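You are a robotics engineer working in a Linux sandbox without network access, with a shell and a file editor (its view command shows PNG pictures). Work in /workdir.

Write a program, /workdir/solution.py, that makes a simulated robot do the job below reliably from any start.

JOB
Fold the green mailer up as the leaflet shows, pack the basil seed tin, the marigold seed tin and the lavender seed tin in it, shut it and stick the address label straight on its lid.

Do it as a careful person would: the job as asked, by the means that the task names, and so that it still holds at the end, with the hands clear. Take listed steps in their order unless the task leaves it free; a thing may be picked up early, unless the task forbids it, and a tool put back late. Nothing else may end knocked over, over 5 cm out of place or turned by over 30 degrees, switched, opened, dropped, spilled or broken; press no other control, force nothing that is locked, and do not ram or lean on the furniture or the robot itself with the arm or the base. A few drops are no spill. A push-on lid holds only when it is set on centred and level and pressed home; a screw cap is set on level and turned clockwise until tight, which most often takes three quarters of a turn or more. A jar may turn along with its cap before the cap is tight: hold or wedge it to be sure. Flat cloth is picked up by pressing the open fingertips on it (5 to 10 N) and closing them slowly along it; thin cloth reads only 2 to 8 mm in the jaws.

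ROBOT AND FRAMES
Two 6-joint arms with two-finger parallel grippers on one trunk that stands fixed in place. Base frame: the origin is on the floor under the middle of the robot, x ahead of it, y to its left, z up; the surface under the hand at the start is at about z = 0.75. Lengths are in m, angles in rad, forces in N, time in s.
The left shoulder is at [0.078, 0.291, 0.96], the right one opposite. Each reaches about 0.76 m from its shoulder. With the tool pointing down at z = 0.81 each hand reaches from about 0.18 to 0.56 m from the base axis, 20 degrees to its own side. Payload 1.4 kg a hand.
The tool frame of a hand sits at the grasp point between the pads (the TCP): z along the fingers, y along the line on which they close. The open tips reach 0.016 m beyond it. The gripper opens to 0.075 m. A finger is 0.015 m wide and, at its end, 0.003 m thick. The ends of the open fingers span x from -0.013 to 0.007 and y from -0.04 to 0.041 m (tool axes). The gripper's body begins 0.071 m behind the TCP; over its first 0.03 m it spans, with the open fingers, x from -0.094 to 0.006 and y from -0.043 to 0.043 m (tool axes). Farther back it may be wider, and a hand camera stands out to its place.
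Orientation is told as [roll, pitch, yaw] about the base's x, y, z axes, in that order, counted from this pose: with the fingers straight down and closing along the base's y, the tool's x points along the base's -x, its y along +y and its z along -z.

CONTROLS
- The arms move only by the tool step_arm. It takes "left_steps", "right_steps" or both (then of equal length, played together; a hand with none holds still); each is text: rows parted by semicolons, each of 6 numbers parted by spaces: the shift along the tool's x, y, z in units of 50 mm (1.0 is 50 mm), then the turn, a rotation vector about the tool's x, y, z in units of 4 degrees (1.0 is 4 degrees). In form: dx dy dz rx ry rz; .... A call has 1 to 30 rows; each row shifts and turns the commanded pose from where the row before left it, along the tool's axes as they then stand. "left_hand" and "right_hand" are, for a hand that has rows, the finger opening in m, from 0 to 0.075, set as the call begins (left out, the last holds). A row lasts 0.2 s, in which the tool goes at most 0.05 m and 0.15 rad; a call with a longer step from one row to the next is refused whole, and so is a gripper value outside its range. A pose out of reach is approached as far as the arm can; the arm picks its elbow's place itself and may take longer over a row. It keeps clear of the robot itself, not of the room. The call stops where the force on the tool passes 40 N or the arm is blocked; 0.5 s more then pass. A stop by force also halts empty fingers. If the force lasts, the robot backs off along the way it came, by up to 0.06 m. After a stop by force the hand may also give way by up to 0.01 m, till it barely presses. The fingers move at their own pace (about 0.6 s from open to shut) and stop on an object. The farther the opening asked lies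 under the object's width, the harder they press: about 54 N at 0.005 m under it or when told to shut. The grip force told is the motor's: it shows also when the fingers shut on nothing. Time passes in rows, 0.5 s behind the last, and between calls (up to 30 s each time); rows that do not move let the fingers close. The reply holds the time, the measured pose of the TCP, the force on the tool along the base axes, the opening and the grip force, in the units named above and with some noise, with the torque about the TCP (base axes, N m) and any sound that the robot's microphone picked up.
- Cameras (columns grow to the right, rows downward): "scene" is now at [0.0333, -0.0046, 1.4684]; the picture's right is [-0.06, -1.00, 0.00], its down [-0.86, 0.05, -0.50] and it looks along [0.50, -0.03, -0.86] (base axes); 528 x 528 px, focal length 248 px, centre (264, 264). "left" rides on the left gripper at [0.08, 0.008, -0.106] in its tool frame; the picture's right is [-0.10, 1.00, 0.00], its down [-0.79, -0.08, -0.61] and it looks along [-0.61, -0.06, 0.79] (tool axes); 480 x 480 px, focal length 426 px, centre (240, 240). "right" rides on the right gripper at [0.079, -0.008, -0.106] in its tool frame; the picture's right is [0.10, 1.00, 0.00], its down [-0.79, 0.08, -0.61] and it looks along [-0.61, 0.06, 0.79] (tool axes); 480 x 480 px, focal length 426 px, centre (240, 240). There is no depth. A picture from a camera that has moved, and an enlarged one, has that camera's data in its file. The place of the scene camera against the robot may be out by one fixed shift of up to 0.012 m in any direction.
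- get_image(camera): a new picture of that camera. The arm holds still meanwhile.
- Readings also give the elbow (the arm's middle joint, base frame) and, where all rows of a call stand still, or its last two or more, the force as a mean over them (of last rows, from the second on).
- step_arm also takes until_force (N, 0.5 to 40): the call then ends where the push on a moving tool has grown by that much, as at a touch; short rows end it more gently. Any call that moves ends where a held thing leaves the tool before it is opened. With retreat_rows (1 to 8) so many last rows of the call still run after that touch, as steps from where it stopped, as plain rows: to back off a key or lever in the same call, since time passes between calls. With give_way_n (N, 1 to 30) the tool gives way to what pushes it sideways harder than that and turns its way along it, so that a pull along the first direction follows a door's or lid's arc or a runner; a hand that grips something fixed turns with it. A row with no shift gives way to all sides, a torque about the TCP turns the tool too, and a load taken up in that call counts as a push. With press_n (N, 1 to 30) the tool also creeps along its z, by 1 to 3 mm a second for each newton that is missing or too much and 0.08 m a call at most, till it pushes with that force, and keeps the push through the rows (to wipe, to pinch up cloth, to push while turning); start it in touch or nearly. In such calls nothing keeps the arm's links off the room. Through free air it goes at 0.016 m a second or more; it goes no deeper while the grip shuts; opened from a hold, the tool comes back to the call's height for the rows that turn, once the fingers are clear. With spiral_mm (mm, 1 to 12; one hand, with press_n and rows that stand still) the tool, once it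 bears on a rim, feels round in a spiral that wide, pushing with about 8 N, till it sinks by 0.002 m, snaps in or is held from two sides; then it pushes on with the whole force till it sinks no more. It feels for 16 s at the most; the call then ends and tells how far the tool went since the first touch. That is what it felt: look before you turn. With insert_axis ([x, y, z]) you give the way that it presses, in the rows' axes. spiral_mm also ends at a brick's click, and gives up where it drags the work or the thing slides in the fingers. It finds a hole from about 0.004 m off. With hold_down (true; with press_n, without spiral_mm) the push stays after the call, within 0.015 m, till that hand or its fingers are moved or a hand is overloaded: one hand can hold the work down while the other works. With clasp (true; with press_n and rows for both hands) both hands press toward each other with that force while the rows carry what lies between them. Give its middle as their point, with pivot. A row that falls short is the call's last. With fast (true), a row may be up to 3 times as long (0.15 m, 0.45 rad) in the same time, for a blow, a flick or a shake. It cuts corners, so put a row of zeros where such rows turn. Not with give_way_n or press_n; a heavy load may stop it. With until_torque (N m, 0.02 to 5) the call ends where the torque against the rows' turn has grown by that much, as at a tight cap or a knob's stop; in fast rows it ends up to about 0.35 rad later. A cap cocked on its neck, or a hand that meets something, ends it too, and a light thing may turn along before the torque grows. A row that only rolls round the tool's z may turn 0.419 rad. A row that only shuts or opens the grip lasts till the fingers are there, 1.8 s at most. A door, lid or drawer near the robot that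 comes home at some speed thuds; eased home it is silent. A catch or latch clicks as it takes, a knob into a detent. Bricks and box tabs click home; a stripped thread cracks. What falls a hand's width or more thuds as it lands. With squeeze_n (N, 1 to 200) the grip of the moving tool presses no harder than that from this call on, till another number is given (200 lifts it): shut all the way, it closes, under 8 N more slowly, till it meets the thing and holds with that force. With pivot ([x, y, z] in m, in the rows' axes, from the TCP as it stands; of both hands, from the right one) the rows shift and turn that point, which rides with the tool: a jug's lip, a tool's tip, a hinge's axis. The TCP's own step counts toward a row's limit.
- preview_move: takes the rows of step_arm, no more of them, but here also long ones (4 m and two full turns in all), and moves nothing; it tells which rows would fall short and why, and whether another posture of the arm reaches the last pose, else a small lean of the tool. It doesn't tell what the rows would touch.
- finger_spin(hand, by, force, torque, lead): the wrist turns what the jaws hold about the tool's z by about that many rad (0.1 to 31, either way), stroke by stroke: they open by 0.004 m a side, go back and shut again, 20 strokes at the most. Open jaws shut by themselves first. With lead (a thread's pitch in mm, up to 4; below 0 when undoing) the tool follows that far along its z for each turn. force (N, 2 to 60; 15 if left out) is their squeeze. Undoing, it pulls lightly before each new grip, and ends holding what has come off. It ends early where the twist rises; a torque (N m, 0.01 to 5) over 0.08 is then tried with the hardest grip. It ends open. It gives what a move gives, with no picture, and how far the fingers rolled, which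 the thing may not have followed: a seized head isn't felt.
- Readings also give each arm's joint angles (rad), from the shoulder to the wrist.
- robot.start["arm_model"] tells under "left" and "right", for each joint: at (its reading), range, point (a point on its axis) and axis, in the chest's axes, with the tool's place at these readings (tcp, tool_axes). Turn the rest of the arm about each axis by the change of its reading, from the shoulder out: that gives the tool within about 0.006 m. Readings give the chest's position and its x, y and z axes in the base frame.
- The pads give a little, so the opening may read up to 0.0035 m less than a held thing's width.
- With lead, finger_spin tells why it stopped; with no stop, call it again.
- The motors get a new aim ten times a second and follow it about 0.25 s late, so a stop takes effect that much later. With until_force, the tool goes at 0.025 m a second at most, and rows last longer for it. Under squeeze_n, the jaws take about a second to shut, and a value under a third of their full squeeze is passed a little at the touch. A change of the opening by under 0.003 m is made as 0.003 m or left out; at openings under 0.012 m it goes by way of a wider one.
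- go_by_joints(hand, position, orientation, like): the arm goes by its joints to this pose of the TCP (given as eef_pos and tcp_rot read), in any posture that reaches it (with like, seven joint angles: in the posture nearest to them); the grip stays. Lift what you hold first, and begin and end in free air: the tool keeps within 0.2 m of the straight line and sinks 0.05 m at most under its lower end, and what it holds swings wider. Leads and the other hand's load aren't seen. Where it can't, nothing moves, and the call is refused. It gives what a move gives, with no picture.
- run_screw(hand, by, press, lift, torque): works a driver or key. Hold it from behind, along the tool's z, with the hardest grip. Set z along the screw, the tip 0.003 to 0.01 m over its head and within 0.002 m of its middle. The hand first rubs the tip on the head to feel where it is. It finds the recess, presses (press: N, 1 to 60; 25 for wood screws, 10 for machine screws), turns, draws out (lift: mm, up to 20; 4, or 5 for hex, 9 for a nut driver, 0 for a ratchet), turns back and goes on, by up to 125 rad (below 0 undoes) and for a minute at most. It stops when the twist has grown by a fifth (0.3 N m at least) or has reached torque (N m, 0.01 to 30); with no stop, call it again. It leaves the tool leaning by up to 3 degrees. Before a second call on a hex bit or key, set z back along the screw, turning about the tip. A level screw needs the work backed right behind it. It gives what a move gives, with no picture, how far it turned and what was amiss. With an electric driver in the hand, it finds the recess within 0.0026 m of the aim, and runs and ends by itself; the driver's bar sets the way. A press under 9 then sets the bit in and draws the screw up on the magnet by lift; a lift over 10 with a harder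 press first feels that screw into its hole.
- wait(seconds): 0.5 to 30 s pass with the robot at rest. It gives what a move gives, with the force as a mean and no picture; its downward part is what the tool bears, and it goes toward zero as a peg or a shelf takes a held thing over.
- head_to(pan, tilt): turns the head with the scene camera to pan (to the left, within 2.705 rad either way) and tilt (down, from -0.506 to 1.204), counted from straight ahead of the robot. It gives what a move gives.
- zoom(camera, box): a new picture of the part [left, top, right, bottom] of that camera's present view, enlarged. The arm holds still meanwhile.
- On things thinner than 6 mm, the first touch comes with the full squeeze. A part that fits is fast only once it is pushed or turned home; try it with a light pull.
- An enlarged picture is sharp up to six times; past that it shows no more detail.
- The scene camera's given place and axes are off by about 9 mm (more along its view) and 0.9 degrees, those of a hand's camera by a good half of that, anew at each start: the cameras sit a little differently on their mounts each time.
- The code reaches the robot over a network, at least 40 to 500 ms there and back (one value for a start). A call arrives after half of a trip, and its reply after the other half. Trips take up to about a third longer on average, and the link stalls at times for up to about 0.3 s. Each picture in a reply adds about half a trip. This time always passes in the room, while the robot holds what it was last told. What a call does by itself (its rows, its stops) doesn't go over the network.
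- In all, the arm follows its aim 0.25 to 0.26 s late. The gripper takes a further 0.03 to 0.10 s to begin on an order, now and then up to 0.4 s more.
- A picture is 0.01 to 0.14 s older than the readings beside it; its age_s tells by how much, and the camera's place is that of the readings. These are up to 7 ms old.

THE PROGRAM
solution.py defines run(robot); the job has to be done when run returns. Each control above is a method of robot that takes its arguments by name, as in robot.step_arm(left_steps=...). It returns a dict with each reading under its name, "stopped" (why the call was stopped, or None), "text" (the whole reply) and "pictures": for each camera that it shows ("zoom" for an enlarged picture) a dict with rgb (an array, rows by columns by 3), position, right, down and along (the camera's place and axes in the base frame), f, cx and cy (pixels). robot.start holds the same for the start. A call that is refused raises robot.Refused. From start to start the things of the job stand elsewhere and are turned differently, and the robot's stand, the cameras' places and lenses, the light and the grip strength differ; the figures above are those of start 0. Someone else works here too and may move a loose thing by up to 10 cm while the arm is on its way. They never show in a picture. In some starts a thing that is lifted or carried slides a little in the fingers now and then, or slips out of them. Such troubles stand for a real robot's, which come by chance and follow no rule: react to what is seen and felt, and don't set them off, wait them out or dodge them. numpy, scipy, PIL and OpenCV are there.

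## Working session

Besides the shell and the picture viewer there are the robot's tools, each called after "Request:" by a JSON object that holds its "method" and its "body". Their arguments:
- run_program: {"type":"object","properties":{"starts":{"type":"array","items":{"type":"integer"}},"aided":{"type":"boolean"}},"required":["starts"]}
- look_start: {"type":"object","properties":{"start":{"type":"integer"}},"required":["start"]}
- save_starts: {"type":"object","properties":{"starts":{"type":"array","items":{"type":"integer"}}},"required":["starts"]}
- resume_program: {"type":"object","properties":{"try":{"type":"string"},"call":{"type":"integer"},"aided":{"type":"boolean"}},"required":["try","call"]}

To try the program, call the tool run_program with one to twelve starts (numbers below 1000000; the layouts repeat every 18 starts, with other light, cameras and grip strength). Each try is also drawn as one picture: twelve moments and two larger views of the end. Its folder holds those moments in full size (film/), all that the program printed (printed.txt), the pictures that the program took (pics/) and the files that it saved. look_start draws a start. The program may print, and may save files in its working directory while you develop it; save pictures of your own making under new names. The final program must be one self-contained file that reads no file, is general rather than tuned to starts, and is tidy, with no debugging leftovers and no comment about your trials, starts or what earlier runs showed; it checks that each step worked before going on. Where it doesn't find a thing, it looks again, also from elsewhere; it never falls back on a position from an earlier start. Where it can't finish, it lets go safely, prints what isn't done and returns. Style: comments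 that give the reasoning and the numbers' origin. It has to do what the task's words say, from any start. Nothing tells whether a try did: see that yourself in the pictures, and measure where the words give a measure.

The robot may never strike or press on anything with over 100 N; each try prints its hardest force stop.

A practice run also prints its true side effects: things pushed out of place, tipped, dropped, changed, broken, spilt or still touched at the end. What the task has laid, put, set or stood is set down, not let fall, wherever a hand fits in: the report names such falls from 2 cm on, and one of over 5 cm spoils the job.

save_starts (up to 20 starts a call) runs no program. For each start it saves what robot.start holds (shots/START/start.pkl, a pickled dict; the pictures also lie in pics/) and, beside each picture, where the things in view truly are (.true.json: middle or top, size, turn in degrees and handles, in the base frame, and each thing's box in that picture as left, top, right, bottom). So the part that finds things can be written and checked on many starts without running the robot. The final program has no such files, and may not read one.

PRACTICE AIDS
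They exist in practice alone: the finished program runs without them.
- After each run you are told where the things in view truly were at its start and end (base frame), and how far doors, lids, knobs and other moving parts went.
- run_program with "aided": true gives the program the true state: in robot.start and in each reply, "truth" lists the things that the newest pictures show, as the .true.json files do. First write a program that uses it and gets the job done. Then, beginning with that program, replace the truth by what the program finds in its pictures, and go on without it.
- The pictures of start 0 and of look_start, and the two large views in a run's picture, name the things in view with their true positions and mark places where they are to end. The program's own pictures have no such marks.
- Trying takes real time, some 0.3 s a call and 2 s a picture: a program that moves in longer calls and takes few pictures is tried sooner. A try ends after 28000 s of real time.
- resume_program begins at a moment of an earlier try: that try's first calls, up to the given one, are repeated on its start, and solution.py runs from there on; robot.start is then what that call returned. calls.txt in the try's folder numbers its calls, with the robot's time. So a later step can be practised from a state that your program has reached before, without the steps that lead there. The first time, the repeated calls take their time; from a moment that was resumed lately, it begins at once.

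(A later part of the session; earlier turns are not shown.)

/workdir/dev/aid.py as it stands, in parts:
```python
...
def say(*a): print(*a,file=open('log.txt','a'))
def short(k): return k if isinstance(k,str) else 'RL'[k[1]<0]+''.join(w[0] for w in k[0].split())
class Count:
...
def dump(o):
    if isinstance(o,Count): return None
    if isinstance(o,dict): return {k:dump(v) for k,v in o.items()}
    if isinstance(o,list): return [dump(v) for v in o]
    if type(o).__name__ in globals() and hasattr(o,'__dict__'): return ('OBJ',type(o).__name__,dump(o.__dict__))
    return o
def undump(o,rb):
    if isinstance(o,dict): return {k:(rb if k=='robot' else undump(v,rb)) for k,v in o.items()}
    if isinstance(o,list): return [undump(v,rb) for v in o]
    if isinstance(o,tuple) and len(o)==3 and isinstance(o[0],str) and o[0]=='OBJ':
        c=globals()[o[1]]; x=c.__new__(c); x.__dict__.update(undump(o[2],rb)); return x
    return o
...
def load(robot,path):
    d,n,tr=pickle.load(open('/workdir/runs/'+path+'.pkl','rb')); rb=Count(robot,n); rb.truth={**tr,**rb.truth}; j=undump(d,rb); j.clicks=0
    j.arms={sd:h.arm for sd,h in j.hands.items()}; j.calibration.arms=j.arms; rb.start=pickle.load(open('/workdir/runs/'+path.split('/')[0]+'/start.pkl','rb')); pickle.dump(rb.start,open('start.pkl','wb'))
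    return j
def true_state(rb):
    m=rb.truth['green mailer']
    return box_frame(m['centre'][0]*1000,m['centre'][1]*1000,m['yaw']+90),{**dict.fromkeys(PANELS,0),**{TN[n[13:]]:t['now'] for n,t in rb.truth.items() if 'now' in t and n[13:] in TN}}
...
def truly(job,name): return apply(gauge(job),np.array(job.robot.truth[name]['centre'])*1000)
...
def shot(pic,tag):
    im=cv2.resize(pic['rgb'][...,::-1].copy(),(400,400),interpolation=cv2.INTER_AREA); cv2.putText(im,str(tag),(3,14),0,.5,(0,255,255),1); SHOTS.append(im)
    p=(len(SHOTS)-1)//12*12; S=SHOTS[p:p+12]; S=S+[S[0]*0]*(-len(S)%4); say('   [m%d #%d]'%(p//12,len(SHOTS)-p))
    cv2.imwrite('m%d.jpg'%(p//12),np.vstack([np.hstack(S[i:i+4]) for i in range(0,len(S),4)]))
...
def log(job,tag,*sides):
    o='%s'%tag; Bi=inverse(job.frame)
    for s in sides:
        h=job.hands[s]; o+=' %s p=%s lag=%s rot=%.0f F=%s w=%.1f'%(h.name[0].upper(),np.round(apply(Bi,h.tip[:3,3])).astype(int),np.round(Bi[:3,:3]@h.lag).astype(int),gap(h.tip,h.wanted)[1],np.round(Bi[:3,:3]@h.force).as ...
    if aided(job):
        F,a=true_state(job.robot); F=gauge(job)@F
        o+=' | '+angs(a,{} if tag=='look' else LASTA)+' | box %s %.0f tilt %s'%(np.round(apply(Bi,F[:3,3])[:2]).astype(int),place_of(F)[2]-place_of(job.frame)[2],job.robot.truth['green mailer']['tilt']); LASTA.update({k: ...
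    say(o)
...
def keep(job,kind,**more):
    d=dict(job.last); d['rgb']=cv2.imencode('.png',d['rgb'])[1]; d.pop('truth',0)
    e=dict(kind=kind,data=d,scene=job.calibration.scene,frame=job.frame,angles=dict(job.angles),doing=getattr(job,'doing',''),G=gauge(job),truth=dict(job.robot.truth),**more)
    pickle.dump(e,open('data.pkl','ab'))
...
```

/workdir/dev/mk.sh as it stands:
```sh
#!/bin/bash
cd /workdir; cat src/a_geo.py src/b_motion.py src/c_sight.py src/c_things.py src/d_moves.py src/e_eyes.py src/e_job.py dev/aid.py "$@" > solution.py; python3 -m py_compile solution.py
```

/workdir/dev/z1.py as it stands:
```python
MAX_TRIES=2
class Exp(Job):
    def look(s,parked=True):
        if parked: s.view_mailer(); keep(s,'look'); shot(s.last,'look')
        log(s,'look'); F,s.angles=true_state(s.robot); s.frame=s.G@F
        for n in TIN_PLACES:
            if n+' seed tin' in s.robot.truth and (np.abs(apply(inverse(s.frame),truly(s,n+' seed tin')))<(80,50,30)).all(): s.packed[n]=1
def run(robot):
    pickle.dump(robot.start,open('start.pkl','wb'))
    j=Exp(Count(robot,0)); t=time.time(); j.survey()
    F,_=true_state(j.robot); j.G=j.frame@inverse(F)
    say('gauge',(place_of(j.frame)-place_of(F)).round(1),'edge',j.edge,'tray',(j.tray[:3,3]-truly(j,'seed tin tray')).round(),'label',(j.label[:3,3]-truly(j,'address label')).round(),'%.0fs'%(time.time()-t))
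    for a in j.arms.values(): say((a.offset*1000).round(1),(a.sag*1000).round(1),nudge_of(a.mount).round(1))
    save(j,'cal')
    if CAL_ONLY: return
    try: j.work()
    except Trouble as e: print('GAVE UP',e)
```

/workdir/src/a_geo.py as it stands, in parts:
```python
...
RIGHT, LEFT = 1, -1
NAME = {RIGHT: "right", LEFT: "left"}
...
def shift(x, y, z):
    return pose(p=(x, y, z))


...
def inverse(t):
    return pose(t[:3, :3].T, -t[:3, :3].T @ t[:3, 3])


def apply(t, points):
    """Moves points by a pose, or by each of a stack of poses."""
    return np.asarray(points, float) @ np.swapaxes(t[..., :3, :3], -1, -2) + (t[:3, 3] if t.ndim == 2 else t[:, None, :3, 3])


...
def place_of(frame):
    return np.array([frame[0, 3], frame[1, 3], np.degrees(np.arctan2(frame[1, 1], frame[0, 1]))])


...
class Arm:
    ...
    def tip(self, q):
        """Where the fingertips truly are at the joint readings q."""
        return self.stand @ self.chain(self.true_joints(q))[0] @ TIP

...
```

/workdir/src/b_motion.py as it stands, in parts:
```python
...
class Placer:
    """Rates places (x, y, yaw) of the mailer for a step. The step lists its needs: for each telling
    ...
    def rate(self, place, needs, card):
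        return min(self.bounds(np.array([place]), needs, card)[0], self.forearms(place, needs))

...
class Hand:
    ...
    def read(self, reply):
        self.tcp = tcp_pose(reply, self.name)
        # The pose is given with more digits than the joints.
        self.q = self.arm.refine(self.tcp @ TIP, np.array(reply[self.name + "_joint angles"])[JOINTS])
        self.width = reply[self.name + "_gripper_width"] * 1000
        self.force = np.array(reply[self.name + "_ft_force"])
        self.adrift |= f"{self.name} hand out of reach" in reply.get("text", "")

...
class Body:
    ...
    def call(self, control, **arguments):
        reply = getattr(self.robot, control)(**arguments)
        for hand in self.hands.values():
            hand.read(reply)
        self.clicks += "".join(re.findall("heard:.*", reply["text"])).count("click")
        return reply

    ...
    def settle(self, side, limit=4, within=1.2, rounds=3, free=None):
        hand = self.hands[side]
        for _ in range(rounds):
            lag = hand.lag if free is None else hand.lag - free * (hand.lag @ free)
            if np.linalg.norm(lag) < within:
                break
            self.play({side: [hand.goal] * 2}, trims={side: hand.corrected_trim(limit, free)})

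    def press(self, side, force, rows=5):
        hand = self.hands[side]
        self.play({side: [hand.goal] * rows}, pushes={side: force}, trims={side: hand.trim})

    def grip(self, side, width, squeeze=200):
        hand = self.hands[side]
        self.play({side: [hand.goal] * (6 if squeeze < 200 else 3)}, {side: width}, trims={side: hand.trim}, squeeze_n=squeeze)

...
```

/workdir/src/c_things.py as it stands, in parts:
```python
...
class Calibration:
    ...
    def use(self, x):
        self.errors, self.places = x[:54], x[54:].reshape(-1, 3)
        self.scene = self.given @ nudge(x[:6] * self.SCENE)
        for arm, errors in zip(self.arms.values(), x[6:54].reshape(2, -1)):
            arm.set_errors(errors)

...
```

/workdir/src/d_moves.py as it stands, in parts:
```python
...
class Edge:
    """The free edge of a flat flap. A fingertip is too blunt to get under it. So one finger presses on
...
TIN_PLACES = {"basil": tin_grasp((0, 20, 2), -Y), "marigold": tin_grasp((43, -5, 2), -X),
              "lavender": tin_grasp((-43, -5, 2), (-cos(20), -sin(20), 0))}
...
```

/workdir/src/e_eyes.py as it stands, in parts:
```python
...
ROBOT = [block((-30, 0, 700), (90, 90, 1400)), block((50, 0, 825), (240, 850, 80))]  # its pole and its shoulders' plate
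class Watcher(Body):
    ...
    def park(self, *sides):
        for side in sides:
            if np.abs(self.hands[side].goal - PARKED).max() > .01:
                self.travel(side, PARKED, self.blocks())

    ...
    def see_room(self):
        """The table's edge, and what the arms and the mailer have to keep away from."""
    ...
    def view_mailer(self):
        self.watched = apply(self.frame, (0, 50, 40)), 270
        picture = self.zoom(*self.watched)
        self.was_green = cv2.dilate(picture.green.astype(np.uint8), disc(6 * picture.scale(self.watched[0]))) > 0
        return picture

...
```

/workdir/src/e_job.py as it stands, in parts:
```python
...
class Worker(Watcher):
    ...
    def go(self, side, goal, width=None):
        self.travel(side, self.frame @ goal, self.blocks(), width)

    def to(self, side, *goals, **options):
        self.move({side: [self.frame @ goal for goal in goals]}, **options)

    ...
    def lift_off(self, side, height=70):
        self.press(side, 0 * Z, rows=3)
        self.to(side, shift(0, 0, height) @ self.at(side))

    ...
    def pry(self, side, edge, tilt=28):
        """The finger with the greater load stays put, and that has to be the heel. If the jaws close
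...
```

```bash
cd /workdir; for s in 35 40; do echo "#### $s"; grep -v '^cal\|\[m' runs/075_start$s/log.txt | cut -c1-210 | head -32; done
```

```text
#### 35
gauge [-1.  -4.2 -0.7] edge 369.966326361891 tray [ -8.  -2. -15.] label [2. 2. 0.] 202s
[  0.8  -4.4   4.2 -29.7  10.  -94.7] [0.  1.1 0.1 4.9 6.  0. ] [ 5.2  7.9  5.1 -1.1  1.5 -1. ]
[ -0.9   6.7  -1.1   3.3 -19.6  44.4] [-0.   0.7  0.2  7.2 11.9 -0. ] [  1.3  -0.  -10.7  -5.7   1.9   0.8]
SAVED cal call 113 t=212
look |  | box [0 0] 0 tilt 0
===== fold up the front wall
SAVED s1 call 114 t=212
place [ 481. -144.  -26.] -3.47 [ 506. -140.   18.] 0.49
glance 0 |  | box [0 0] 0 tilt 0
slid R p=[53  3  3] lag=[-1  0  2] rot=0 F=[ 2 -3 11] w=0.0 L p=[-107  -30    0] lag=[1 4 4] rot=1 F=[-1 -3  6] w=0.0 |  | box [-3 -7] -16 tilt 0
look |  | box [-3 -4] -17 tilt 0
place [ 501. -138.    1.] -1.64 [ 506. -140.   18.] 0.49
glance 0 |  | box [0 0] 0 tilt 0
slid R p=[49  8  3] lag=[ 1 -8  1] rot=2 F=[ 1 -4  4] w=0.0 L p=[-105  -32    1] lag=[-2  5  4] rot=1 F=[ 1 -3  8] w=0.0 |  | box [ 3 -5] -6 tilt 0
look |  | box [-5 11] -7 tilt 0
place [ 515. -132.   11.] -1.10 [ 506. -135.   18.] 0.49
glance 0 |  | box [0 0] 0 tilt 0
slid R p=[109 -44   2] lag=[-3 18  2] rot=4 F=[ 1 -6 12] w=0.0 L p=[-51   0   1] lag=[-1  4  4] rot=1 F=[-2 -3  8] w=0.0 |  | box [ 6 -1] -4 tilt 0
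look |  | box [7 4] -4 tilt 0
place [ 512. -141.   14.] -0.92 [ 506. -140.   18.] 0.49
glance 0 |  | box [0 0] 0 tilt 0
slid R p=[53  5  2] lag=[-2 -1  2] rot=0 F=[ 1 -4 10] w=0.0 L p=[-107   29    0] lag=[0 5 5] rot=1 F=[-2 -5 10] w=0.0 |  | box [6 2] 1 tilt 0
look |  | box [ 6 11] 1 tilt 0
place [ 518. -143.   19.] -0.95 [ 506. -140.   18.] 0.49
glance 0 |  | box [0 0] 0 tilt 0
slid R p=[51  8  2] lag=[ 0 -4  2] rot=1 F=[ 2 -3  9] w=0.0 L p=[-108   33    1] lag=[2 1 4] rot=1 F=[-4 -4  9] w=0.0 |  | box [6 7] 3 tilt 0
look |  | box [6 7] 2 tilt 0
place [ 515. -144.   20.] -0.94 [ 506. -140.   18.] 0.49
glance 0 |  | box [0 0] 0 tilt 0
slid R p=[53 -4  2] lag=[-2  8  2] rot=2 F=[ 0 -4 11] w=0.0 L p=[-107   31    0] lag=[1 3 5] rot=1 F=[-1 -5 12] w=0.0 |  | box [6 2] 2 tilt 0
look |  | box [ 8 13] 4 tilt 0
TROUBLE the mailer could not be brought within reach R p=[ 193 -411  226] lag=[ 1  2 -2] rot=1 F=[1 1 1] w=0.0 L p=[-672  -36  226] lag=[-1 -3 -4] rot=1 F=[-1  1  0] w=0.0 |  | box [0 0] 0 tilt 0
#### 40
gauge [-0.4  4.4  0.1] edge 216.63842403708463 tray [ -4.  -3. -15.] label [1. 1. 0.] 207s
[ -5.   -0.9  12.1  82.  -30.9 -29.4] [ 0.   1.   0.5  7.5 10.1  0. ] [ 5.1  2.4  5.9 -4.1  2.1  0.1]
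[  0.7   7.8   1.  -52.7  37.5  40.2] [-0.   0.6  0.1  6.   8.4 -0. ] [-3.4  0.1 -7.2  3.6 -1.1 -0.4]
SAVED cal call 113 t=209
look |  | box [0 0] 0 tilt 0
===== fold up the front wall
SAVED s1 call 114 t=209
place [ 336. -225.  -21.] -1.53 [ 367. -157.  -14.] 0.36
glance 0 |  | box [0 0] 0 tilt 0
slid R p=[ 61 -17   2] lag=[-11  16   2] rot=5 F=[ 3 -3 16] w=0.0 L p=[-99  30   1] lag=[-7  4  3] rot=1 F=[ 5 -3  7] w=0.0 |  | box [ 20 -13] -5 tilt 0
look |  | box [ 4 -3] -6 tilt 0
place [ 363. -161.  -20.] -0.87 [ 367. -156.  -14.] 0.36
glance 0 |  | box [0 0] 0 tilt 0
slid R p=[ 61 -24   2] lag=[-11  24   3] rot=6 F=[ 3 -5 18] w=0.0 L p=[-104  -32    2] lag=[-1  2  3] rot=1 F=[ 0 -1  4] w=0.0 |  | box [  8 -13] -7 tilt 0
look |  | box [ 5 -9] -5 tilt 0
place [ 357. -159.  -19.] -0.05 [ 363. -146.  -16.] 0.36
glance 0 |  | box [0 0] 0 tilt 0
slid R p=[ 71 -17   2] lag=[-21  17   3] rot=6 F=[ 6 -3 17] w=0.0 L p=[-105  -33    2] lag=[0 3 2] rot=1 F=[3 1 3] w=0.0 |  | box [15 -7] -3 tilt 0
look |  | box [ 7 -5] -3 tilt 0
place [ 356. -152.  -19.] 0.10 [ 363. -146.  -16.] 0.36
glance 0 |  | box [0 0] 0 tilt 0
slid R p=[ 79 -26   1] lag=[-29  26   3] rot=9 F=[ 7 -2 24] w=0.0 L p=[-104  -32    2] lag=[-1  2  2] rot=0 F=[ 2 -3  2] w=0.0 |  | box [ 19 -10] -3 tilt 0
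look |  | box [12 -6] -3 tilt 0
place [ 354. -156.  -19.] 0.10 [ 363. -146.  -16.] 0.36
glance 0 |  | box [0 0] 0 tilt 0
slid R p=[ 67 -17   2] lag=[-18  17   2] rot=6 F=[ 7 -3 17] w=0.0 L p=[-107  -30    2] lag=[2 0 2] rot=1 F=[ 2 -1  2] w=0.0 |  | box [11 -7] -3 tilt 0
look |  | box [ 5 -5] -3 tilt 0
place [ 357. -150.  -19.] 0.10 [ 363. -146.  -16.] 0.36
glance 0 |  | box [0 0] 0 tilt 0
slid R p=[ 77 -24   1] lag=[-28  23   3] rot=8 F=[ 9 -2 24] w=0.0 L p=[-100  -32    2] lag=[-4  2  2] rot=1 F=[ 3 -1  4] w=0.0 |  | box [ 16 -11] -2 tilt 0
look |  | box [ 5 -7] -3 tilt 0
TROUBLE the mailer could not be brought within reach R p=[320 -19 219] lag=[1 2 0] rot=0 F=[-1  0  0] w=0.0 L p=[-552 -333  228] lag=[ 1 -1 -1] rot=1 F=[-1  1  1] w=0.0 |  | box [0 0] 0 tilt 0
```

```bash
cd /workdir; for s in 27 36; do echo "#### $s"; grep -v '^cal\|\[m\|^glance' runs/075_start$s/log.txt | cut -c1-230 | head -70; done
```

```text
#### 27
gauge [-1.8  2.2  0.7] edge 194.1638558015665 tray [  1.  -1. -15.] label [-4.  1.  0.] 214s
[ -4.4  -5.5  16.9  47.1 -18.4 -25.6] [-0.   0.9  0.3  7.4 10.3 -0. ] [ 2.  -0.3  3.1 -0.4  1.4  0.4]
[ 0.3  3.7  4.5 42.1 17.   1.3] [-0.   0.8  0.3  7.9  5.7  0. ] [ -1.7   6.5 -10.6  -5.7   2.    2. ]
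SAVED cal call 112 t=229
look |  | box [0 0] -0 tilt 0
===== fold up the front wall
SAVED s1 call 113 t=229
place [ 294. -101.   19.] -0.89 [330. -55. -36.] 0.53
slid R p=[ 73 149  -1] lag=[-23   0   5] rot=5 F=[ 7  0 19] w=0.0 L p=[-54   2   2] lag=[ 5 -2  2] rot=1 F=[ 1 -1  3] w=0.0 |  | box [15  7] 24 tilt 0
look |  | box [15  7] 24 tilt 0
place [327. -71. -12.] -1.19 [330. -55. -36.] 0.53
slid R p=[100 125  -2] lag=[-51  25   6] rot=12 F=[11 -2 25] w=0.0 L p=[-49   1   3] lag=[ 0 -1  2] rot=0 F=[ 3 -1  3] w=0.0 |  | box [8 8] 10 tilt 0
look |  | box [ 3 10] 10 tilt 0
place [337. -63. -26.] -0.20 [330. -55. -36.] 0.53
slid R p=[ 63 142   1] lag=[-13   8   4] rot=3 F=[ 5 -2 19] w=0.0 L p=[-50  -4   1] lag=[1 4 3] rot=1 F=[-1 -2  9] w=0.0 |  | box [5 4] 6 tilt 0
look |  | box [4 6] 6 tilt 0
place [333. -62. -30.] 0.22 [330. -55. -36.] 0.53
slid R p=[ 70 148   0] lag=[-21   2   4] rot=5 F=[ 6  0 21] w=0.0 L p=[-44  -2   3] lag=[-6  2  1] rot=1 F=[3 0 5] w=0.0 |  | box [16  3] 4 tilt 0
look |  | box [7 3] 4 tilt 0
place [329. -62. -32.] 0.28 [330. -55. -36.] 0.53
slid R p=[ 63 148   1] lag=[-13   1   3] rot=3 F=[ 5 -1 16] w=0.0 L p=[-47  -1   3] lag=[-3  1  2] rot=1 F=[2 0 2] w=0.0 |  | box [9 4] 2 tilt 0
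look |  | box [5 3] 2 tilt 0
place [330. -60. -34.] 0.50 [330. -55. -36.] 0.53
   SAYS 270 right hand out of reach, approached as far as the arm can: row 4 (row 4: the arm would meet the robot's body; short by 0.009 m and 0.035 rad)
squeezed -2.3 L p=[-71 -81  -4] lag=[2 6 9] rot=2 F=[ 0  0 26] w=53.8 |  | box [-1  1] 0 tilt 0
pried L p=[-71 -45  -1] lag=[  2 -25  22] rot=6 F=[ 1  2 21] w=0.0 | front=3 | box [-1  1] 0 tilt 0
pry rest L p=[-70 -69  43] lag=[ 1 -2  3] rot=1 F=[ 0  2 -1] w=73.7 |  | box [-1  1] 0 tilt 0
squeezed 0.4 L p=[-72 -84  -5] lag=[3 9 9] rot=2 F=[ 0  2 27] w=49.3 |  | box [-1  1] 0 tilt 0
pried L p=[-72 -84  -5] lag=[3 9 9] rot=2 F=[ 0  2 27] w=49.3 |  | box [-1  1] 0 tilt 0
pry rest L p=[-72 -73  28] lag=[ 2 -3  1] rot=0 F=[ 0  1 -2] w=74.3 |  | box [-1  1] 0 tilt 0
touch z=2.2 L p=[-66 -95  12] lag=[-1 -1 -2] rot=0 F=[-2 -3  9] w=40.3 |  | box [-1  1] 0 tilt 0
under L p=[-66 -84  13] lag=[0 1 2] rot=0 F=[ 0 -2  1] w=40.5 |  | box [-1  1] 0 tilt 0
set L p=[-66  -7  37] lag=[-1 -1 -1] rot=0 F=[ 0  1 -2] w=40.3 R p=[49 17  0] lag=[-6  3  6] rot=1 F=[-1  0 18] w=19.9 | front=5 | box [-1  1] 0 tilt 0
look | front=5 | box [-1  1] 0 tilt 0
===== fold up the front wall
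SAVED s2 call 322 t=648
place [331. -60. -34.] 0.54 [330. -55. -36.] 0.53
   SAYS 330 right hand out of reach, approached as far as the arm can: row 5 (row 5: the arm would meet the robot's body; short by 0.023 m and 0.087 rad)
squeezed -3.0 L p=[-71 -79  -5] lag=[ 2  3 10] rot=1 F=[ 1 -1 25] w=60.9 |  | box [0 0] 0 tilt 0
pried L p=[-73 -66  10] lag=[ 4 -4 10] rot=2 F=[ 0 -2 25] w=54.0 | front=38 | box [0 0] 0 tilt 0
pry rest L p=[-70 -68  44] lag=[ 1 -3  2] rot=0 F=[ 0 -1  0] w=73.9 | front=17 | box [0 0] 0 tilt 0
touch z=1.5 L p=[-67 -97  12] lag=[ 0  1 -2] rot=0 F=[-1 -7 12] w=39.9 |  | box [0 0] 0 tilt 0
under L p=[-66 -83  13] lag=[-1  0  1] rot=0 F=[-1  1  1] w=39.9 |  | box [0 0] 0 tilt 0
set L p=[-66  -5  38] lag=[-1 -2 -2] rot=1 F=[ 1 -2  2] w=39.9 R p=[50 17 -1] lag=[-6  3  6] rot=2 F=[-1  0 21] w=19.9 | front=139 Rfe=-4 Lfe=-4 | box [-1  1] 0 tilt 0
look | front=83 | box [-1  1] 0 tilt 0
===== fold up the back wall
SAVED s3 call 381 t=765
place [332. -60. -34.] -2.80 [368.  31. -98.] 1.03
pinched R p=[-35 -56  25] lag=[0 0 1] rot=0 F=[ 2 -1  1] w=1.5 |  | box [-1 -2] 1 tilt 0
slid R p=[-34 -57  30] lag=[-1  1  0] rot=0 F=[3 4 0] w=1.5 | front=81 | box [2 2] 1 tilt 2
look | front=83 | box [3 4] 1 tilt 0
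place [365.  27. -97.] 0.96 [368.  31. -98.] 1.03
squeezed -3.6 R p=[  3 225  -4] lag=[-6  1  7] rot=1 F=[-2  0 25] w=59.2 |  | box [ 0 -1] 0 tilt 0
pried R p=[ -5 192  -1] lag=[ 2 29 20] rot=7 F=[-1 -2 20] w=0.0 |  | box [ 0 -1] 0 tilt 0
pry rest R p=[ -3 226  42] lag=[ 0 -5  3] rot=1 F=[ 1  0 -1] w=73.9 |  | box [ 0 -1] 0 tilt 0
squeezed 0.3 R p=[  4 231  -4] lag=[-8 -5  6] rot=2 F=[-3 -2 28] w=50.0 |  | box [ 0 -1] 0 tilt 0
pried R p=[  4 231  -4] lag=[-8 -5  6] rot=2 F=[-3 -2 28] w=50.0 |  | box [ 0 -1] 0 tilt 0
pry rest R p=[ -5 228  25] lag=[ 2 -2  2] rot=1 F=[ 0  0 -1] w=73.9 |  | box [ 0 -1] 0 tilt 0
touch z=2.2 R p=[ -4 246  12] lag=[-1  1 -2] rot=1 F=[1 2 5] w=39.9 |  | box [ 0 -1] 0 tilt 0
under R p=[ -6 234  16] lag=[ 0  0 -1] rot=0 F=[-2  0 -2] w=39.9 |  | box [ 0 -1] 0 tilt 0
lifted R p=[ -6 179 139] lag=[-1  1 -1] rot=0 F=[-1  1 -1] w=39.9 L p=[ -1 -17  -3] lag=[-5  3  6] rot=1 F=[-1  3 20] w=0.0 |  | box [ 0 -1] 0 tilt 0
deep R p=[-15 152  98] lag=[ 1 -1  0] rot=0 F=[-1  0  0] w=39.9 |  | box [ 0 -1] 0 tilt 0
pinched R p=[-14 165  85] lag=[ 0 -1  4] rot=0 F=[0 0 0] w=0.0 |  | box [ 0 -1] 0 tilt 0
felt -14.027751052133908 202.52170218028272
set R p=[-13  46 117] lag=[-1 -1  0] rot=0 F=[2 3 0] w=0.0 L p=[ -1 -17  -3] lag=[-5  3  6] rot=1 F=[-1  1 21] w=0.0 |  | box [ 0 -1] 0 tilt 0
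back R p=[-15 125 123] lag=[ 1 -2  1] rot=1 F=[-2 -1 -1] w=0.0 |  | box [ 0 -1] 0 tilt 0
look | front=83 | box [ 0 -1] 0 tilt 0
===== fold up the back wall
SAVED s4 call 469 t=941
place [365.  28. -97.] 0.97 [368.  31. -98.] 1.03
#### 36
gauge [8.2 0.4 0.1] edge 280.19853262129766 tray [ -3.  -4. -15.] label [0. 1. 0.] 206s
[  4.   -0.    4.2 -62.   11.2   7.8] [-0.   1.4 -0.   6.6  8.   0. ] [ 0.4 -1.7 -4.8 -0.8 -2.8 -2.2]
[  0.   -3.4  -2.9 -24.6  -4.8  10.9] [ 0.   0.9  0.6  8.  14.2  0. ] [ 5.5 -0.2 -9.6 -3.   3.8  1.5]
SAVED cal call 112 t=211
look |  | box [0 0] 0 tilt 0
===== fold up the front wall
SAVED s1 call 113 t=211
place [403. -69. -18.] 0.32 [416. -65.  -6.] 1.08
slid R p=[49  4  3] lag=[ 1 -4  2] rot=1 F=[ 2 -5 10] w=0.0 L p=[-108   33    2] lag=[2 1 2] rot=0 F=[-1  1  4] w=0.0 |  | box [-3  1] -4 tilt 0
look |  | box [-3  1] -4 tilt 0
place [417. -62. -10.] 0.80 [416. -60.  -6.] 1.08
   SAYS 152 stopped in row 5 (left hand): the arm was blocked (hand on something outside); the commanded pose is now the measured one
TROUBLE a move was stopped: stopped in row 5 (left hand): the arm was blocked (hand on something outside); the commanded pose is now the measured one R p=[45 19  3] lag=[0 0 0] rot=0 F=[2 0 5] w=19.8 L p=[-71 -75   2] lag=[0 0 0] 
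look |  | box [1 2] 0 tilt 0
look |  | box [0 0] 0 tilt 0
===== fold up the front wall
SAVED s2 call 159 t=306
place [419. -63. -10.] 0.76 [416. -65.  -6.] 1.08
squeezed -2.7 L p=[-79 -79  -7] lag=[10  4 11] rot=2 F=[ 0 -2 26] w=59.8 |  | box [ 0 -1] 0 tilt 0
pried L p=[-75 -66  12] lag=[ 6 -4  9] rot=3 F=[-1 -3 28] w=57.0 | front=34 | box [0 0] 0 tilt 0
pry rest L p=[-75 -80  32] lag=[ 6 10 14] rot=3 F=[0 0 0] w=73.9 | front=15 | box [0 0] 0 tilt 0
touch z=0.5 L p=[-68 -95  11] lag=[ 2 -1 -1] rot=1 F=[-1 -2  6] w=40.0 |  | box [-1  0] 0 tilt 0
under L p=[-67 -84  11] lag=[1 1 2] rot=0 F=[-2 -4  7] w=40.0 |  | box [-1  0] 0 tilt 0
set L p=[-64  -2  42] lag=[-3 -5 -5] rot=1 F=[1 0 4] w=39.7 R p=[49 16  0] lag=[-6  4  6] rot=1 F=[ 2 -2 26] w=19.8 | front=139 Rfe=-3 Lfe=-3 | box [-1  0] 0 tilt 0
look | front=83 | box [-1  0] 0 tilt 0
===== fold up the back wall
SAVED s3 call 218 t=418
place [419. -62. -10.] -1.69 [ 388.   85. -100.] 1.44
pinched R p=[ 33 -56  28] lag=[ 2  0 -2] rot=0 F=[0 0 0] w=1.6 |  | box [0 1] 0 tilt 0
slid R p=[ 34 -58  31] lag=[ 1  1 -1] rot=0 F=[1 4 0] w=1.6 |  | box [ 1 -2] -0 tilt 2
look | front=81 | box [3 5] -1 tilt 0
place [388.  68. -94.] 1.02 [ 388.   85. -100.] 1.44
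squeezed -0.4 R p=[  4 229  -4] lag=[-7 -3  7] rot=2 F=[ 1  2 30] w=65.6 |  | box [0 0] 0 tilt 0
pried R p=[ -4 193   0] lag=[ 0 28 19] rot=7 F=[ 2 -2 26] w=0.0 | tuck=2 | box [0 0] 0 tilt 0
pry rest R p=[  0 225  38] lag=[-3 -4  6] rot=2 F=[-1  0 -1] w=73.6 |  | box [0 0] 0 tilt 0
squeezed 0.4 R p=[  5 232  -4] lag=[-8 -6  6] rot=2 F=[ 1  1 31] w=66.6 |  | box [0 0] 0 tilt 0
pried R p=[  1 217  12] lag=[-4  4  6] rot=2 F=[ 1  2 29] w=56.3 | tuck=38 | box [0 0] 0 tilt 0
pry rest R p=[ -2 228  38] lag=[-2 -6  5] rot=2 F=[-1  0 -2] w=74.2 | tuck=17 | box [0 0] 0 tilt 0
touch z=2.5 R p=[ -5 246  13] lag=[-1  1 -2] rot=0 F=[0 2 6] w=40.0 |  | box [0 0] 0 tilt 0
under R p=[ -5 233  17] lag=[-1  1 -2] rot=0 F=[-1  0 -1] w=40.3 |  | box [0 0] 0 tilt 0
lifted R p=[ -7 179 139] lag=[ 0  0 -1] rot=0 F=[ 0  1 -1] w=40.3 L p=[ -4 -15  -1] lag=[-2  1  4] rot=1 F=[-1  1 20] w=0.0 | back=26 lid=14 tuck=25 | box [0 0] 0 tilt 0
deep R p=[-14 150  99] lag=[ 0  2 -1] rot=1 F=[2 1 0] w=40.3 | back=32 lid=11 tuck=19 | box [0 0] 0 tilt 0
pinched R p=[-11 161  88] lag=[-3  3  2] rot=1 F=[ 1 -3  2] w=1.6 | back=20 lid=31 tuck=6 | box [0 0] 0 tilt 0
felt -14.33855350246472 195.84082571819528
set R p=[-11  41 111] lag=[-4  1 -1] rot=1 F=[3 4 7] w=1.3 L p=[ -4 -14  -1] lag=[-2  0  4] rot=1 F=[ 0  0 22] w=0.0 | back=149 lid=-79 tuck=-2 | box [1 1] 0 tilt 0
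back R p=[-10 119 118] lag=[-4  0  2] rot=1 F=[ 0 -2  0] w=1.3 | back=89 lid=-42 tuck=1 Lbe=-36 | box [0 1] 0 tilt 0
look | front=81 back=84 lid=-42 tuck=5 Rbe=-18 Lbe=-18 | box [0 1] 0 tilt 0
===== fold in the right front ear
SAVED s4 call 313 t=598
place [388.  67. -94.] -2.42 [480. -33. -14.] 1.33
TROUBLE the left hand can't reach [440. 129. 823.] R p=[125 557 235] lag=[-5  1 -7] rot=2 F=[-1  0 -1] w=40.3 L p=[ 183 -396  234] lag=[ -1   1 -10] rot=3 F=[-1 -1  1] w=0.0 |  | box [0 0] 0 tilt 0
look | front=81 back=84 lid=-42 tuck=5 Rbe=-18 Lbe=-18 | box [0 0] 0 tilt 0
look | front=81 back=84 lid=-42 tuck=5 Rbe=-18 Lbe=-18 | box [0 0] 0 tilt 0
===== fold in the right front ear
SAVED s5 call 314 t=598
place [388.  67. -94.] -2.42 [480. -33. -14.] 1.33
TROUBLE the left hand can't reach [440. 129. 823.] R p=[125 557 235] lag=[-5  1 -7] rot=2 F=[-1  0 -1] w=40.3 L p=[ 183 -396  234] lag=[ -1   1 -10] rot=3 F=[-1 -1  1] w=0.0 |  | box [0 0] 0 tilt 0
look | front=81 back=84 lid=-42 tuck=5 Rbe=-18 Lbe=-18 | box [0 0] 0 tilt 0
look | front=81 back=84 lid=-42 tuck=5 Rbe=-18 Lbe=-18 | box [0 0] 0 tilt 0
```

View /workdir/runs/075_start40/film.png

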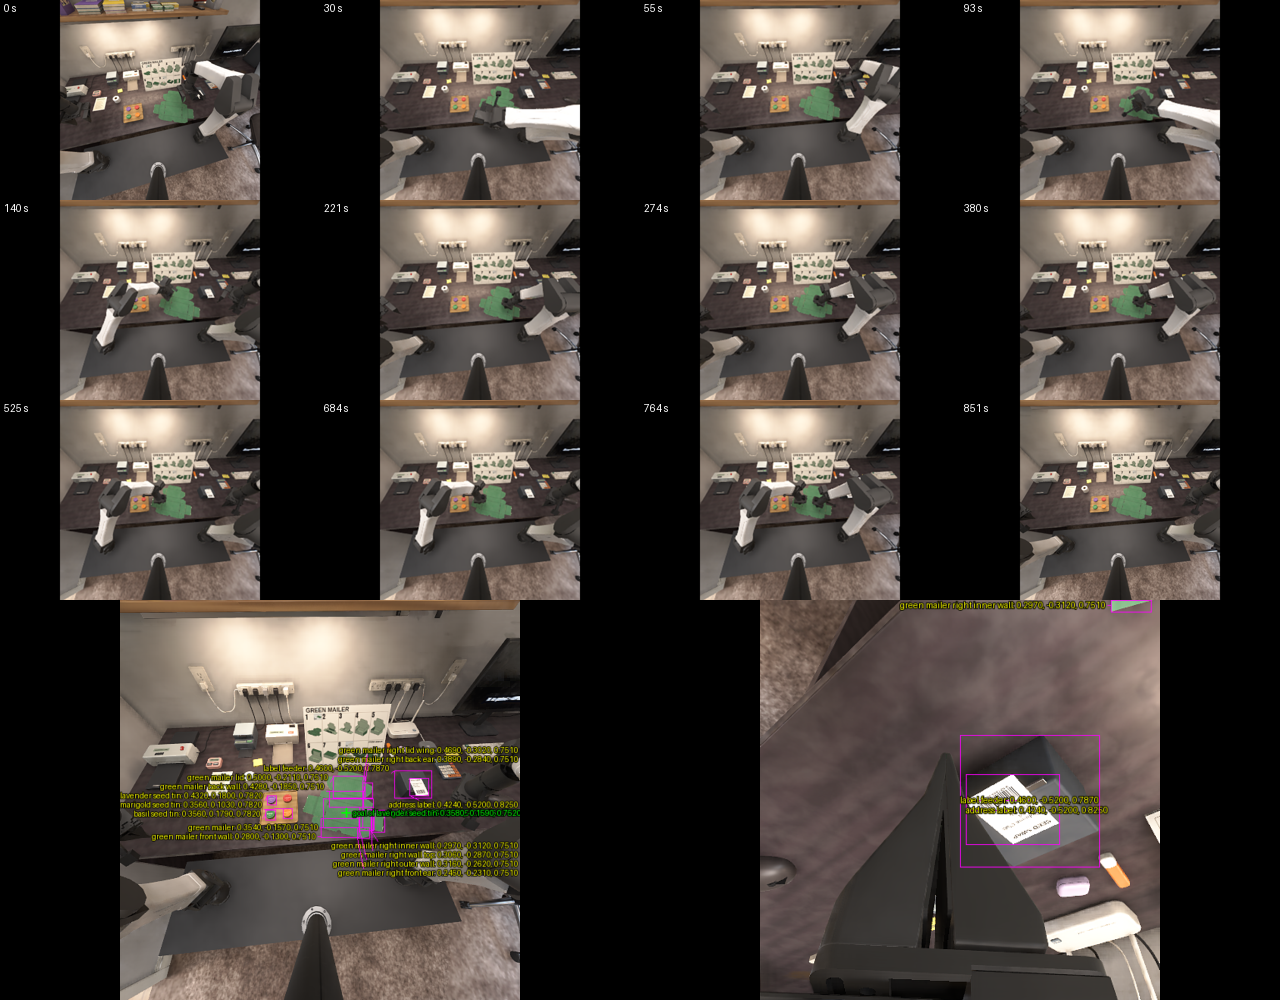

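```bash
cd /workdir; cat >> dev/aid.py <<'EOF'
def quick(robot,cls):
    """Start with the calibration of an earlier try of the same start."""
    import glob
    pickle.dump(robot.start,open('start.pkl','wb'))
    src=[p for p in sorted(glob.glob('/workdir/runs/*/cal.pkl')) if np.allclose(pickle.load(open(p[:-7]+'start.pkl','rb'))['left_eef_pos'],robot.start['left_eef_pos'],atol=2e-4) and np.allclose(pickle.load(open(p[:-7]+'start.pkl','rb'))['pictures']['scene']['f'],robot.start['pictures']['scene']['f'])][-1]
    old=undump(pickle.load(open(src,'rb'))[0],None); j=cls(Count(robot,0)); j.park(RIGHT,LEFT); j.call('head_to',pan=-.08,tilt=1.05)
    j.calibration=old.calibration; j.calibration.arms=j.arms; j.calibration.use(np.r_[j.calibration.errors,j.calibration.places.ravel()])
    j.frame,j.G=old.frame,old.G; j.see_room(); say('from',src); return j
class Truthful:
    def look(s,parked=True):
        if parked: s.view_mailer(); keep(s,'look'); shot(s.last,'look')
        log(s,'look'); F,s.angles=true_state(s.robot); s.frame=s.G@F
        for n in TIN_PLACES:
            if n+' seed tin' in s.robot.truth and (np.abs(apply(inverse(s.frame),truly(s,n+' seed tin')))<(80,50,30)).all(): s.packed[n]=1
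class Exp(Truthful,Job): pass
EOF
python3 - <<'EOF'
p='/workdir/dev/z1.py'; s=open(p).read()
a=s.index('class Exp'); b=s.index('def run'); open(p,'w').write(s[:a]+s[b:])
EOF
cat > dev/p1.py <<'EOF'
def edges():
    o=[]
    for x in(-72,-35,35,72):
        for c in(1,-1):
            for l in(5,14,28): o.append(('front',Edge((x,-103,0),-Y,62,c*X,l),'x%d c%d l%d'%(x,c,l)))
    for c in(1,-1):
        for l in(5,14,28):
            o.append(('tuck',Edge((0,253.3,0),Y,62,c*X,l),'c%d l%d'%(c,l)))
            for s in(1,-1): o.append((('inner',s),Edge((s*188.5,-22,0),s*X,46,c*Y,l),'c%d l%d'%(c,l)))
    return o
def reachable(j):
    P=Placer(j.arms,[*ROBOT,*j.things.values()],j.edge,0); o=[]
    for n,e,t in edges():
        for s in(1,-1):
            r=P.rate(place_of(j.frame),[{s:(T,68)} for T in(e.pry(0),e.pry(14),shift(0,0,30)@e.pry(0))],np.zeros((1,3)))
            if r>.45: o.append((n,s,e,t))
    rng=np.random.default_rng(0); rng.shuffle(o:=np.array(o,object)); o=list(o); o.sort(key=lambda a:sum(b[0]==a[0] for b in o[:0])); 
    pick=[]
    for k in range(3):
        for n in('front','tuck',('inner',1),('inner',-1)):
            c=[a for a in o if a[0]==n]
            if len(c)>k: pick.append(c[k])
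    return pick
def tilt_of(j,s,e):
    y=(inverse(j.frame)@j.hands[s].tip)[:3,1]; y=y*np.sign(y@e.outward); y0=e.pry(0)[:3,1]; y0=y0*np.sign(y0@e.outward)
    return np.degrees(y[2]-y0[2])
def attempt(j,n,s,e,force,squeeze,first):
    h=j.hands[s]; j.frame=j.G@true_state(j.robot)[0]; a0=true_state(j.robot)[1][n]
    j.to(s,shift(0,0,7)@e.pry(first),widths={s:e.span+6}); j.settle(s); j.to(s,e.pry(first),step=4,keep=True); j.press(s,-force*Z)
    p0=apply(inverse(j.frame),h.tip[:3,3]); o='  F%d S%d f%d a0=%.1f at %.0f z%.0f t%.1f |'%(force,squeeze,first,a0,(p0-e.pry(first)[:3,3])@e.outward,p0[2],tilt_of(j,s,e))
    j.grip(s,0,squeeze=squeeze)
    for t in[first]+list(range(first+1,5))+[6,8,11]:
        if t!=first: j.to(s,e.pry(t),step=4,keep=True)
        o+=' %d:%.1f/%.0f/%.1f'%(t,tilt_of(j,s,e),h.width,true_state(j.robot)[1][n])
        if h.width<e.span-25 or true_state(j.robot)[1][n]>6: break
    j.grip(s,e.span+10); j.lift_off(s,15); say(o)
def run(robot):
    j=quick(robot,Exp); j.look()
    for n,s,e,t in reachable(j)[:6]:
        say(short(n),NAME[s],t); j.go(s,shift(0,0,30)@e.pry(0),e.span+6)
        for v in((25,9,-2),(15,6,-1),(15,9,-1),(20,14,-1)):
            try: attempt(j,n,s,e,*v)
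            except Trouble as t: say('  ',v,t); j.grip(s,e.span+10); j.lift_off(s,15)
        j.lift_off(s,40); j.park(s)
EOF
dev/mk.sh dev/p1.py
```

```text
(no output)
```

Request:
{"method": "run_program", "body": {"starts": [27,36], "aided": true}}

```text
start 27: the program ran to its end; ended at 670 s after 358 calls; force stops 0; side effects: none; picture: runs/076_start27/film.png
truly, at the start (base frame, m): green mailer middle [0.296, -0.103, 0.751], turned -72.0 degrees; basil seed tin middle [0.317, 0.255, 0.782], turned -85.0 degrees; green mailer inside top [0.3, -0.102, 0.752], turned -72.0 degrees; marigold seed tin middle [0.323, 0.179, 0.782], turned -85.0 degrees; lavender seed tin middle [0.393, 0.261, 0.782], turned -85.0 degrees; address label middle [0.373, -0.427, 0.825], turned -90.0 degrees; green mailer right outer wall middle [0.331, -0.209, 0.751], turned to -0.0 degrees (shut 90.0, open 0.0); green mailer front wall middle [0.222, -0.128, 0.751], turned to 0.0 degrees (shut 90.0, open 0.0); green mailer right front ear middle [0.256, -0.229, 0.751], turned to -0.0 degrees (shut 90.0, open 0.0); green mailer right wall top middle [0.339, -0.234, 0.751], turned to 0.0 degrees (shut 90.0, open 0.0); green mailer back wall middle [0.37, -0.078, 0.751], turned to -0.0 degrees (shut 90.0, open 0.0); green mailer right back ear middle [0.402, -0.18, 0.751], turned to 0.0 degrees (shut 90.0, open 0.0); green mailer right inner wall middle [0.348, -0.26, 0.751], turned to 0.0 degrees (shut 90.0, open 0.0); tomato seed tin middle [0.399, 0.186, 0.782], turned -85.0 degrees; seed tin tray middle [0.358, 0.22, 0.765], turned -85.0 degrees; green mailer left outer wall middle [0.261, 0.002, 0.751], turned to -0.0 degrees (shut 90.0, open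 0.0)
truly, at the end (base frame, m): green mailer middle [0.288, -0.099, 0.751], turned -74.0 degrees; basil seed tin middle [0.317, 0.255, 0.782], turned -85.0 degrees; green mailer inside top [0.292, -0.098, 0.752], turned -74.0 degrees; marigold seed tin middle [0.323, 0.179, 0.782], turned -85.0 degrees; lavender seed tin middle [0.393, 0.261, 0.782], turned -85.0 degrees; address label middle [0.373, -0.427, 0.825], turned -90.0 degrees; label feeder middle [0.408, -0.427, 0.787], turned -90.0 degrees; green mailer right inner wall middle [0.333, -0.258, 0.751], turned to 0.1 degrees (shut 90.0, open 0.0); green mailer right front ear middle [0.243, -0.222, 0.751], turned to 0.0 degrees (shut 90.0, open 0.0); green mailer right wall top middle [0.326, -0.232, 0.751], turned to -0.1 degrees (shut 90.0, open 0.0); seed tin tray middle [0.358, 0.22, 0.765], turned -85.0 degrees; green mailer right outer wall middle [0.318, -0.206, 0.751], turned to -0.0 degrees (shut 90.0, open 0.0); label roll middle [0.525, 0.4, 0.772], turned 180.0 degrees; calculator zero key middle [0.466, -0.644, 0.766], slid to -0.0 (shut 0.0, open 0.002); tomato seed tin middle [0.399, 0.186, 0.782], turned -85.0 degrees; calculator point key middle [0.466, -0.668, 0.766], slid to -0.0 (shut 0.0, open 0.002)
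truly, parts that move: green mailer right outer wall turns from 90 (shut) to 0 (open) degrees: -0 at the start, -0.1 to -0 on the way, -0 at the end; green mailer front wall turns from 90 (shut) to 0 (open) degrees: 0 at the start, 0 to 7.1 on the way, 0.4 at the end; green mailer right front ear turns from 90 (shut) to 0 (open) degrees: -0 at the start, -0 to -0 on the way, 0 at the end; green mailer right wall top turns from 90 (shut) to 0 (open) degrees: 0 at the start, -0.8 to 0.3 on the way, -0.1 at the end; green mailer back wall turns from 90 (shut) to 0 (open) degrees: -0 at the start, -0.1 to -0 on the way, -0 at the end; green mailer right back ear turns from 90 (shut) to 0 (open) degrees: 0 at the start, 0 to 0.1 on the way, 0.1 at the end; green mailer right inner wall turns from 90 (shut) to 0 (open) degrees: 0 at the start, 0 to 7.4 on the way, 0.1 at the end; green mailer left outer wall turns from 90 (shut) to 0 (open) degrees: -0 at the start, -0 to 0.1 on the way, 0 at the end

start 36: the program ran to its end; ended at 624 s after 373 calls; force stops 0; side effects: none; picture: runs/076_start36/film.png
truly, at the start (base frame, m): green mailer middle [0.395, -0.069, 0.751], turned -108.0 degrees; basil seed tin middle [0.405, 0.325, 0.782], turned -89.0 degrees; green mailer inside top [0.399, -0.07, 0.752], turned -108.0 degrees; marigold seed tin middle [0.407, 0.249, 0.782], turned -89.0 degrees; lavender seed tin middle [0.481, 0.327, 0.782], turned -89.0 degrees; address label middle [0.474, -0.37, 0.825], turned -90.0 degrees; label feeder middle [0.51, -0.37, 0.787], turned -90.0 degrees; green mailer right inner wall middle [0.344, -0.226, 0.751], turned to 0.0 degrees (shut 90.0, open 0.0); green mailer right wall top middle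 [0.352, -0.2, 0.751], turned to 0.0 degrees (shut 90.0, open 0.0); green mailer right outer wall middle [0.361, -0.174, 0.751], turned to -0.0 degrees (shut 90.0, open 0.0); seed tin tray middle [0.444, 0.288, 0.765], turned -89.0 degrees; green mailer right back ear middle [0.435, -0.194, 0.751], turned to 0.0 degrees (shut 90.0, open 0.0); green mailer right front ear middle [0.289, -0.146, 0.751], turned to -0.0 degrees (shut 90.0, open 0.0); tomato seed tin middle [0.483, 0.251, 0.782], turned -89.0 degrees; green mailer right lid wing middle [0.515, -0.209, 0.751], turned to 0.0 degrees (shut 90.0, open 0.0); grey mouse middle [0.4, -0.8, 0.769], turned 145.0 degrees
truly, at the end (base frame, m): green mailer middle [0.392, -0.066, 0.751], turned -108.0 degrees; basil seed tin middle [0.405, 0.325, 0.782], turned -89.0 degrees; green mailer inside top [0.396, -0.067, 0.752], turned -108.0 degrees; marigold seed tin middle [0.407, 0.249, 0.782], turned -89.0 degrees; lavender seed tin middle [0.481, 0.327, 0.782], turned -89.0 degrees; address label middle [0.474, -0.37, 0.825], turned -90.0 degrees; seed tin tray middle [0.444, 0.288, 0.765], turned -89.0 degrees; green mailer right inner wall middle [0.342, -0.223, 0.751], turned to 1.0 degrees (shut 90.0, open 0.0); label feeder middle [0.51, -0.37, 0.787], turned -90.0 degrees; green mailer right wall top middle [0.351, -0.198, 0.751], turned to -0.9 degrees (shut 90.0, open 0.0); tomato seed tin middle [0.483, 0.251, 0.782], turned -89.0 degrees; grey mouse scroll wheel middle [0.417, -0.776, 0.777], turned to 0.0 degrees (shut 0.0, open 360.0); green mailer right outer wall middle [0.359, -0.172, 0.751], turned to 0.1 degrees (shut 90.0, open 0.0); green mailer right front ear middle [0.287, -0.144, 0.751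], turned to 0.0 degrees (shut 90.0, open 0.0); calculator zero key middle [0.566, -0.594, 0.766], slid to -0.0 (shut 0.0, open 0.002); grey mouse middle [0.4, -0.8, 0.769], turned 145.0 degrees
truly, parts that move: green mailer right inner wall turns from 90 (shut) to 0 (open) degrees: 0 at the start, 0 to 8.2 on the way, 1 at the end; green mailer right wall top turns from 90 (shut) to 0 (open) degrees: 0 at the start, -1.2 to 0 on the way, -0.9 at the end; green mailer right outer wall turns from 90 (shut) to 0 (open) degrees: -0 at the start, -0.1 to 0.1 on the way, 0.1 at the end; green mailer right back ear turns from 90 (shut) to 0 (open) degrees: 0 at the start, 0 to 0 on the way, 0 at the end; green mailer right front ear turns from 90 (shut) to 0 (open) degrees: -0 at the start, -0 to -0 on the way, 0 at the end; green mailer right lid wing turns from 90 (shut) to 0 (open) degrees: 0 at the start, 0 to 0 on the way, 0 at the end; calculator zero key slides from 0 (shut) to 2 (open) mm: -0 at the start, -0 to -0 on the way, -0 at the end; green mailer front wall turns from 90 (shut) to 0 (open) degrees: 0 at the start, 0 to 8.1 on the way, 0 at the end
```

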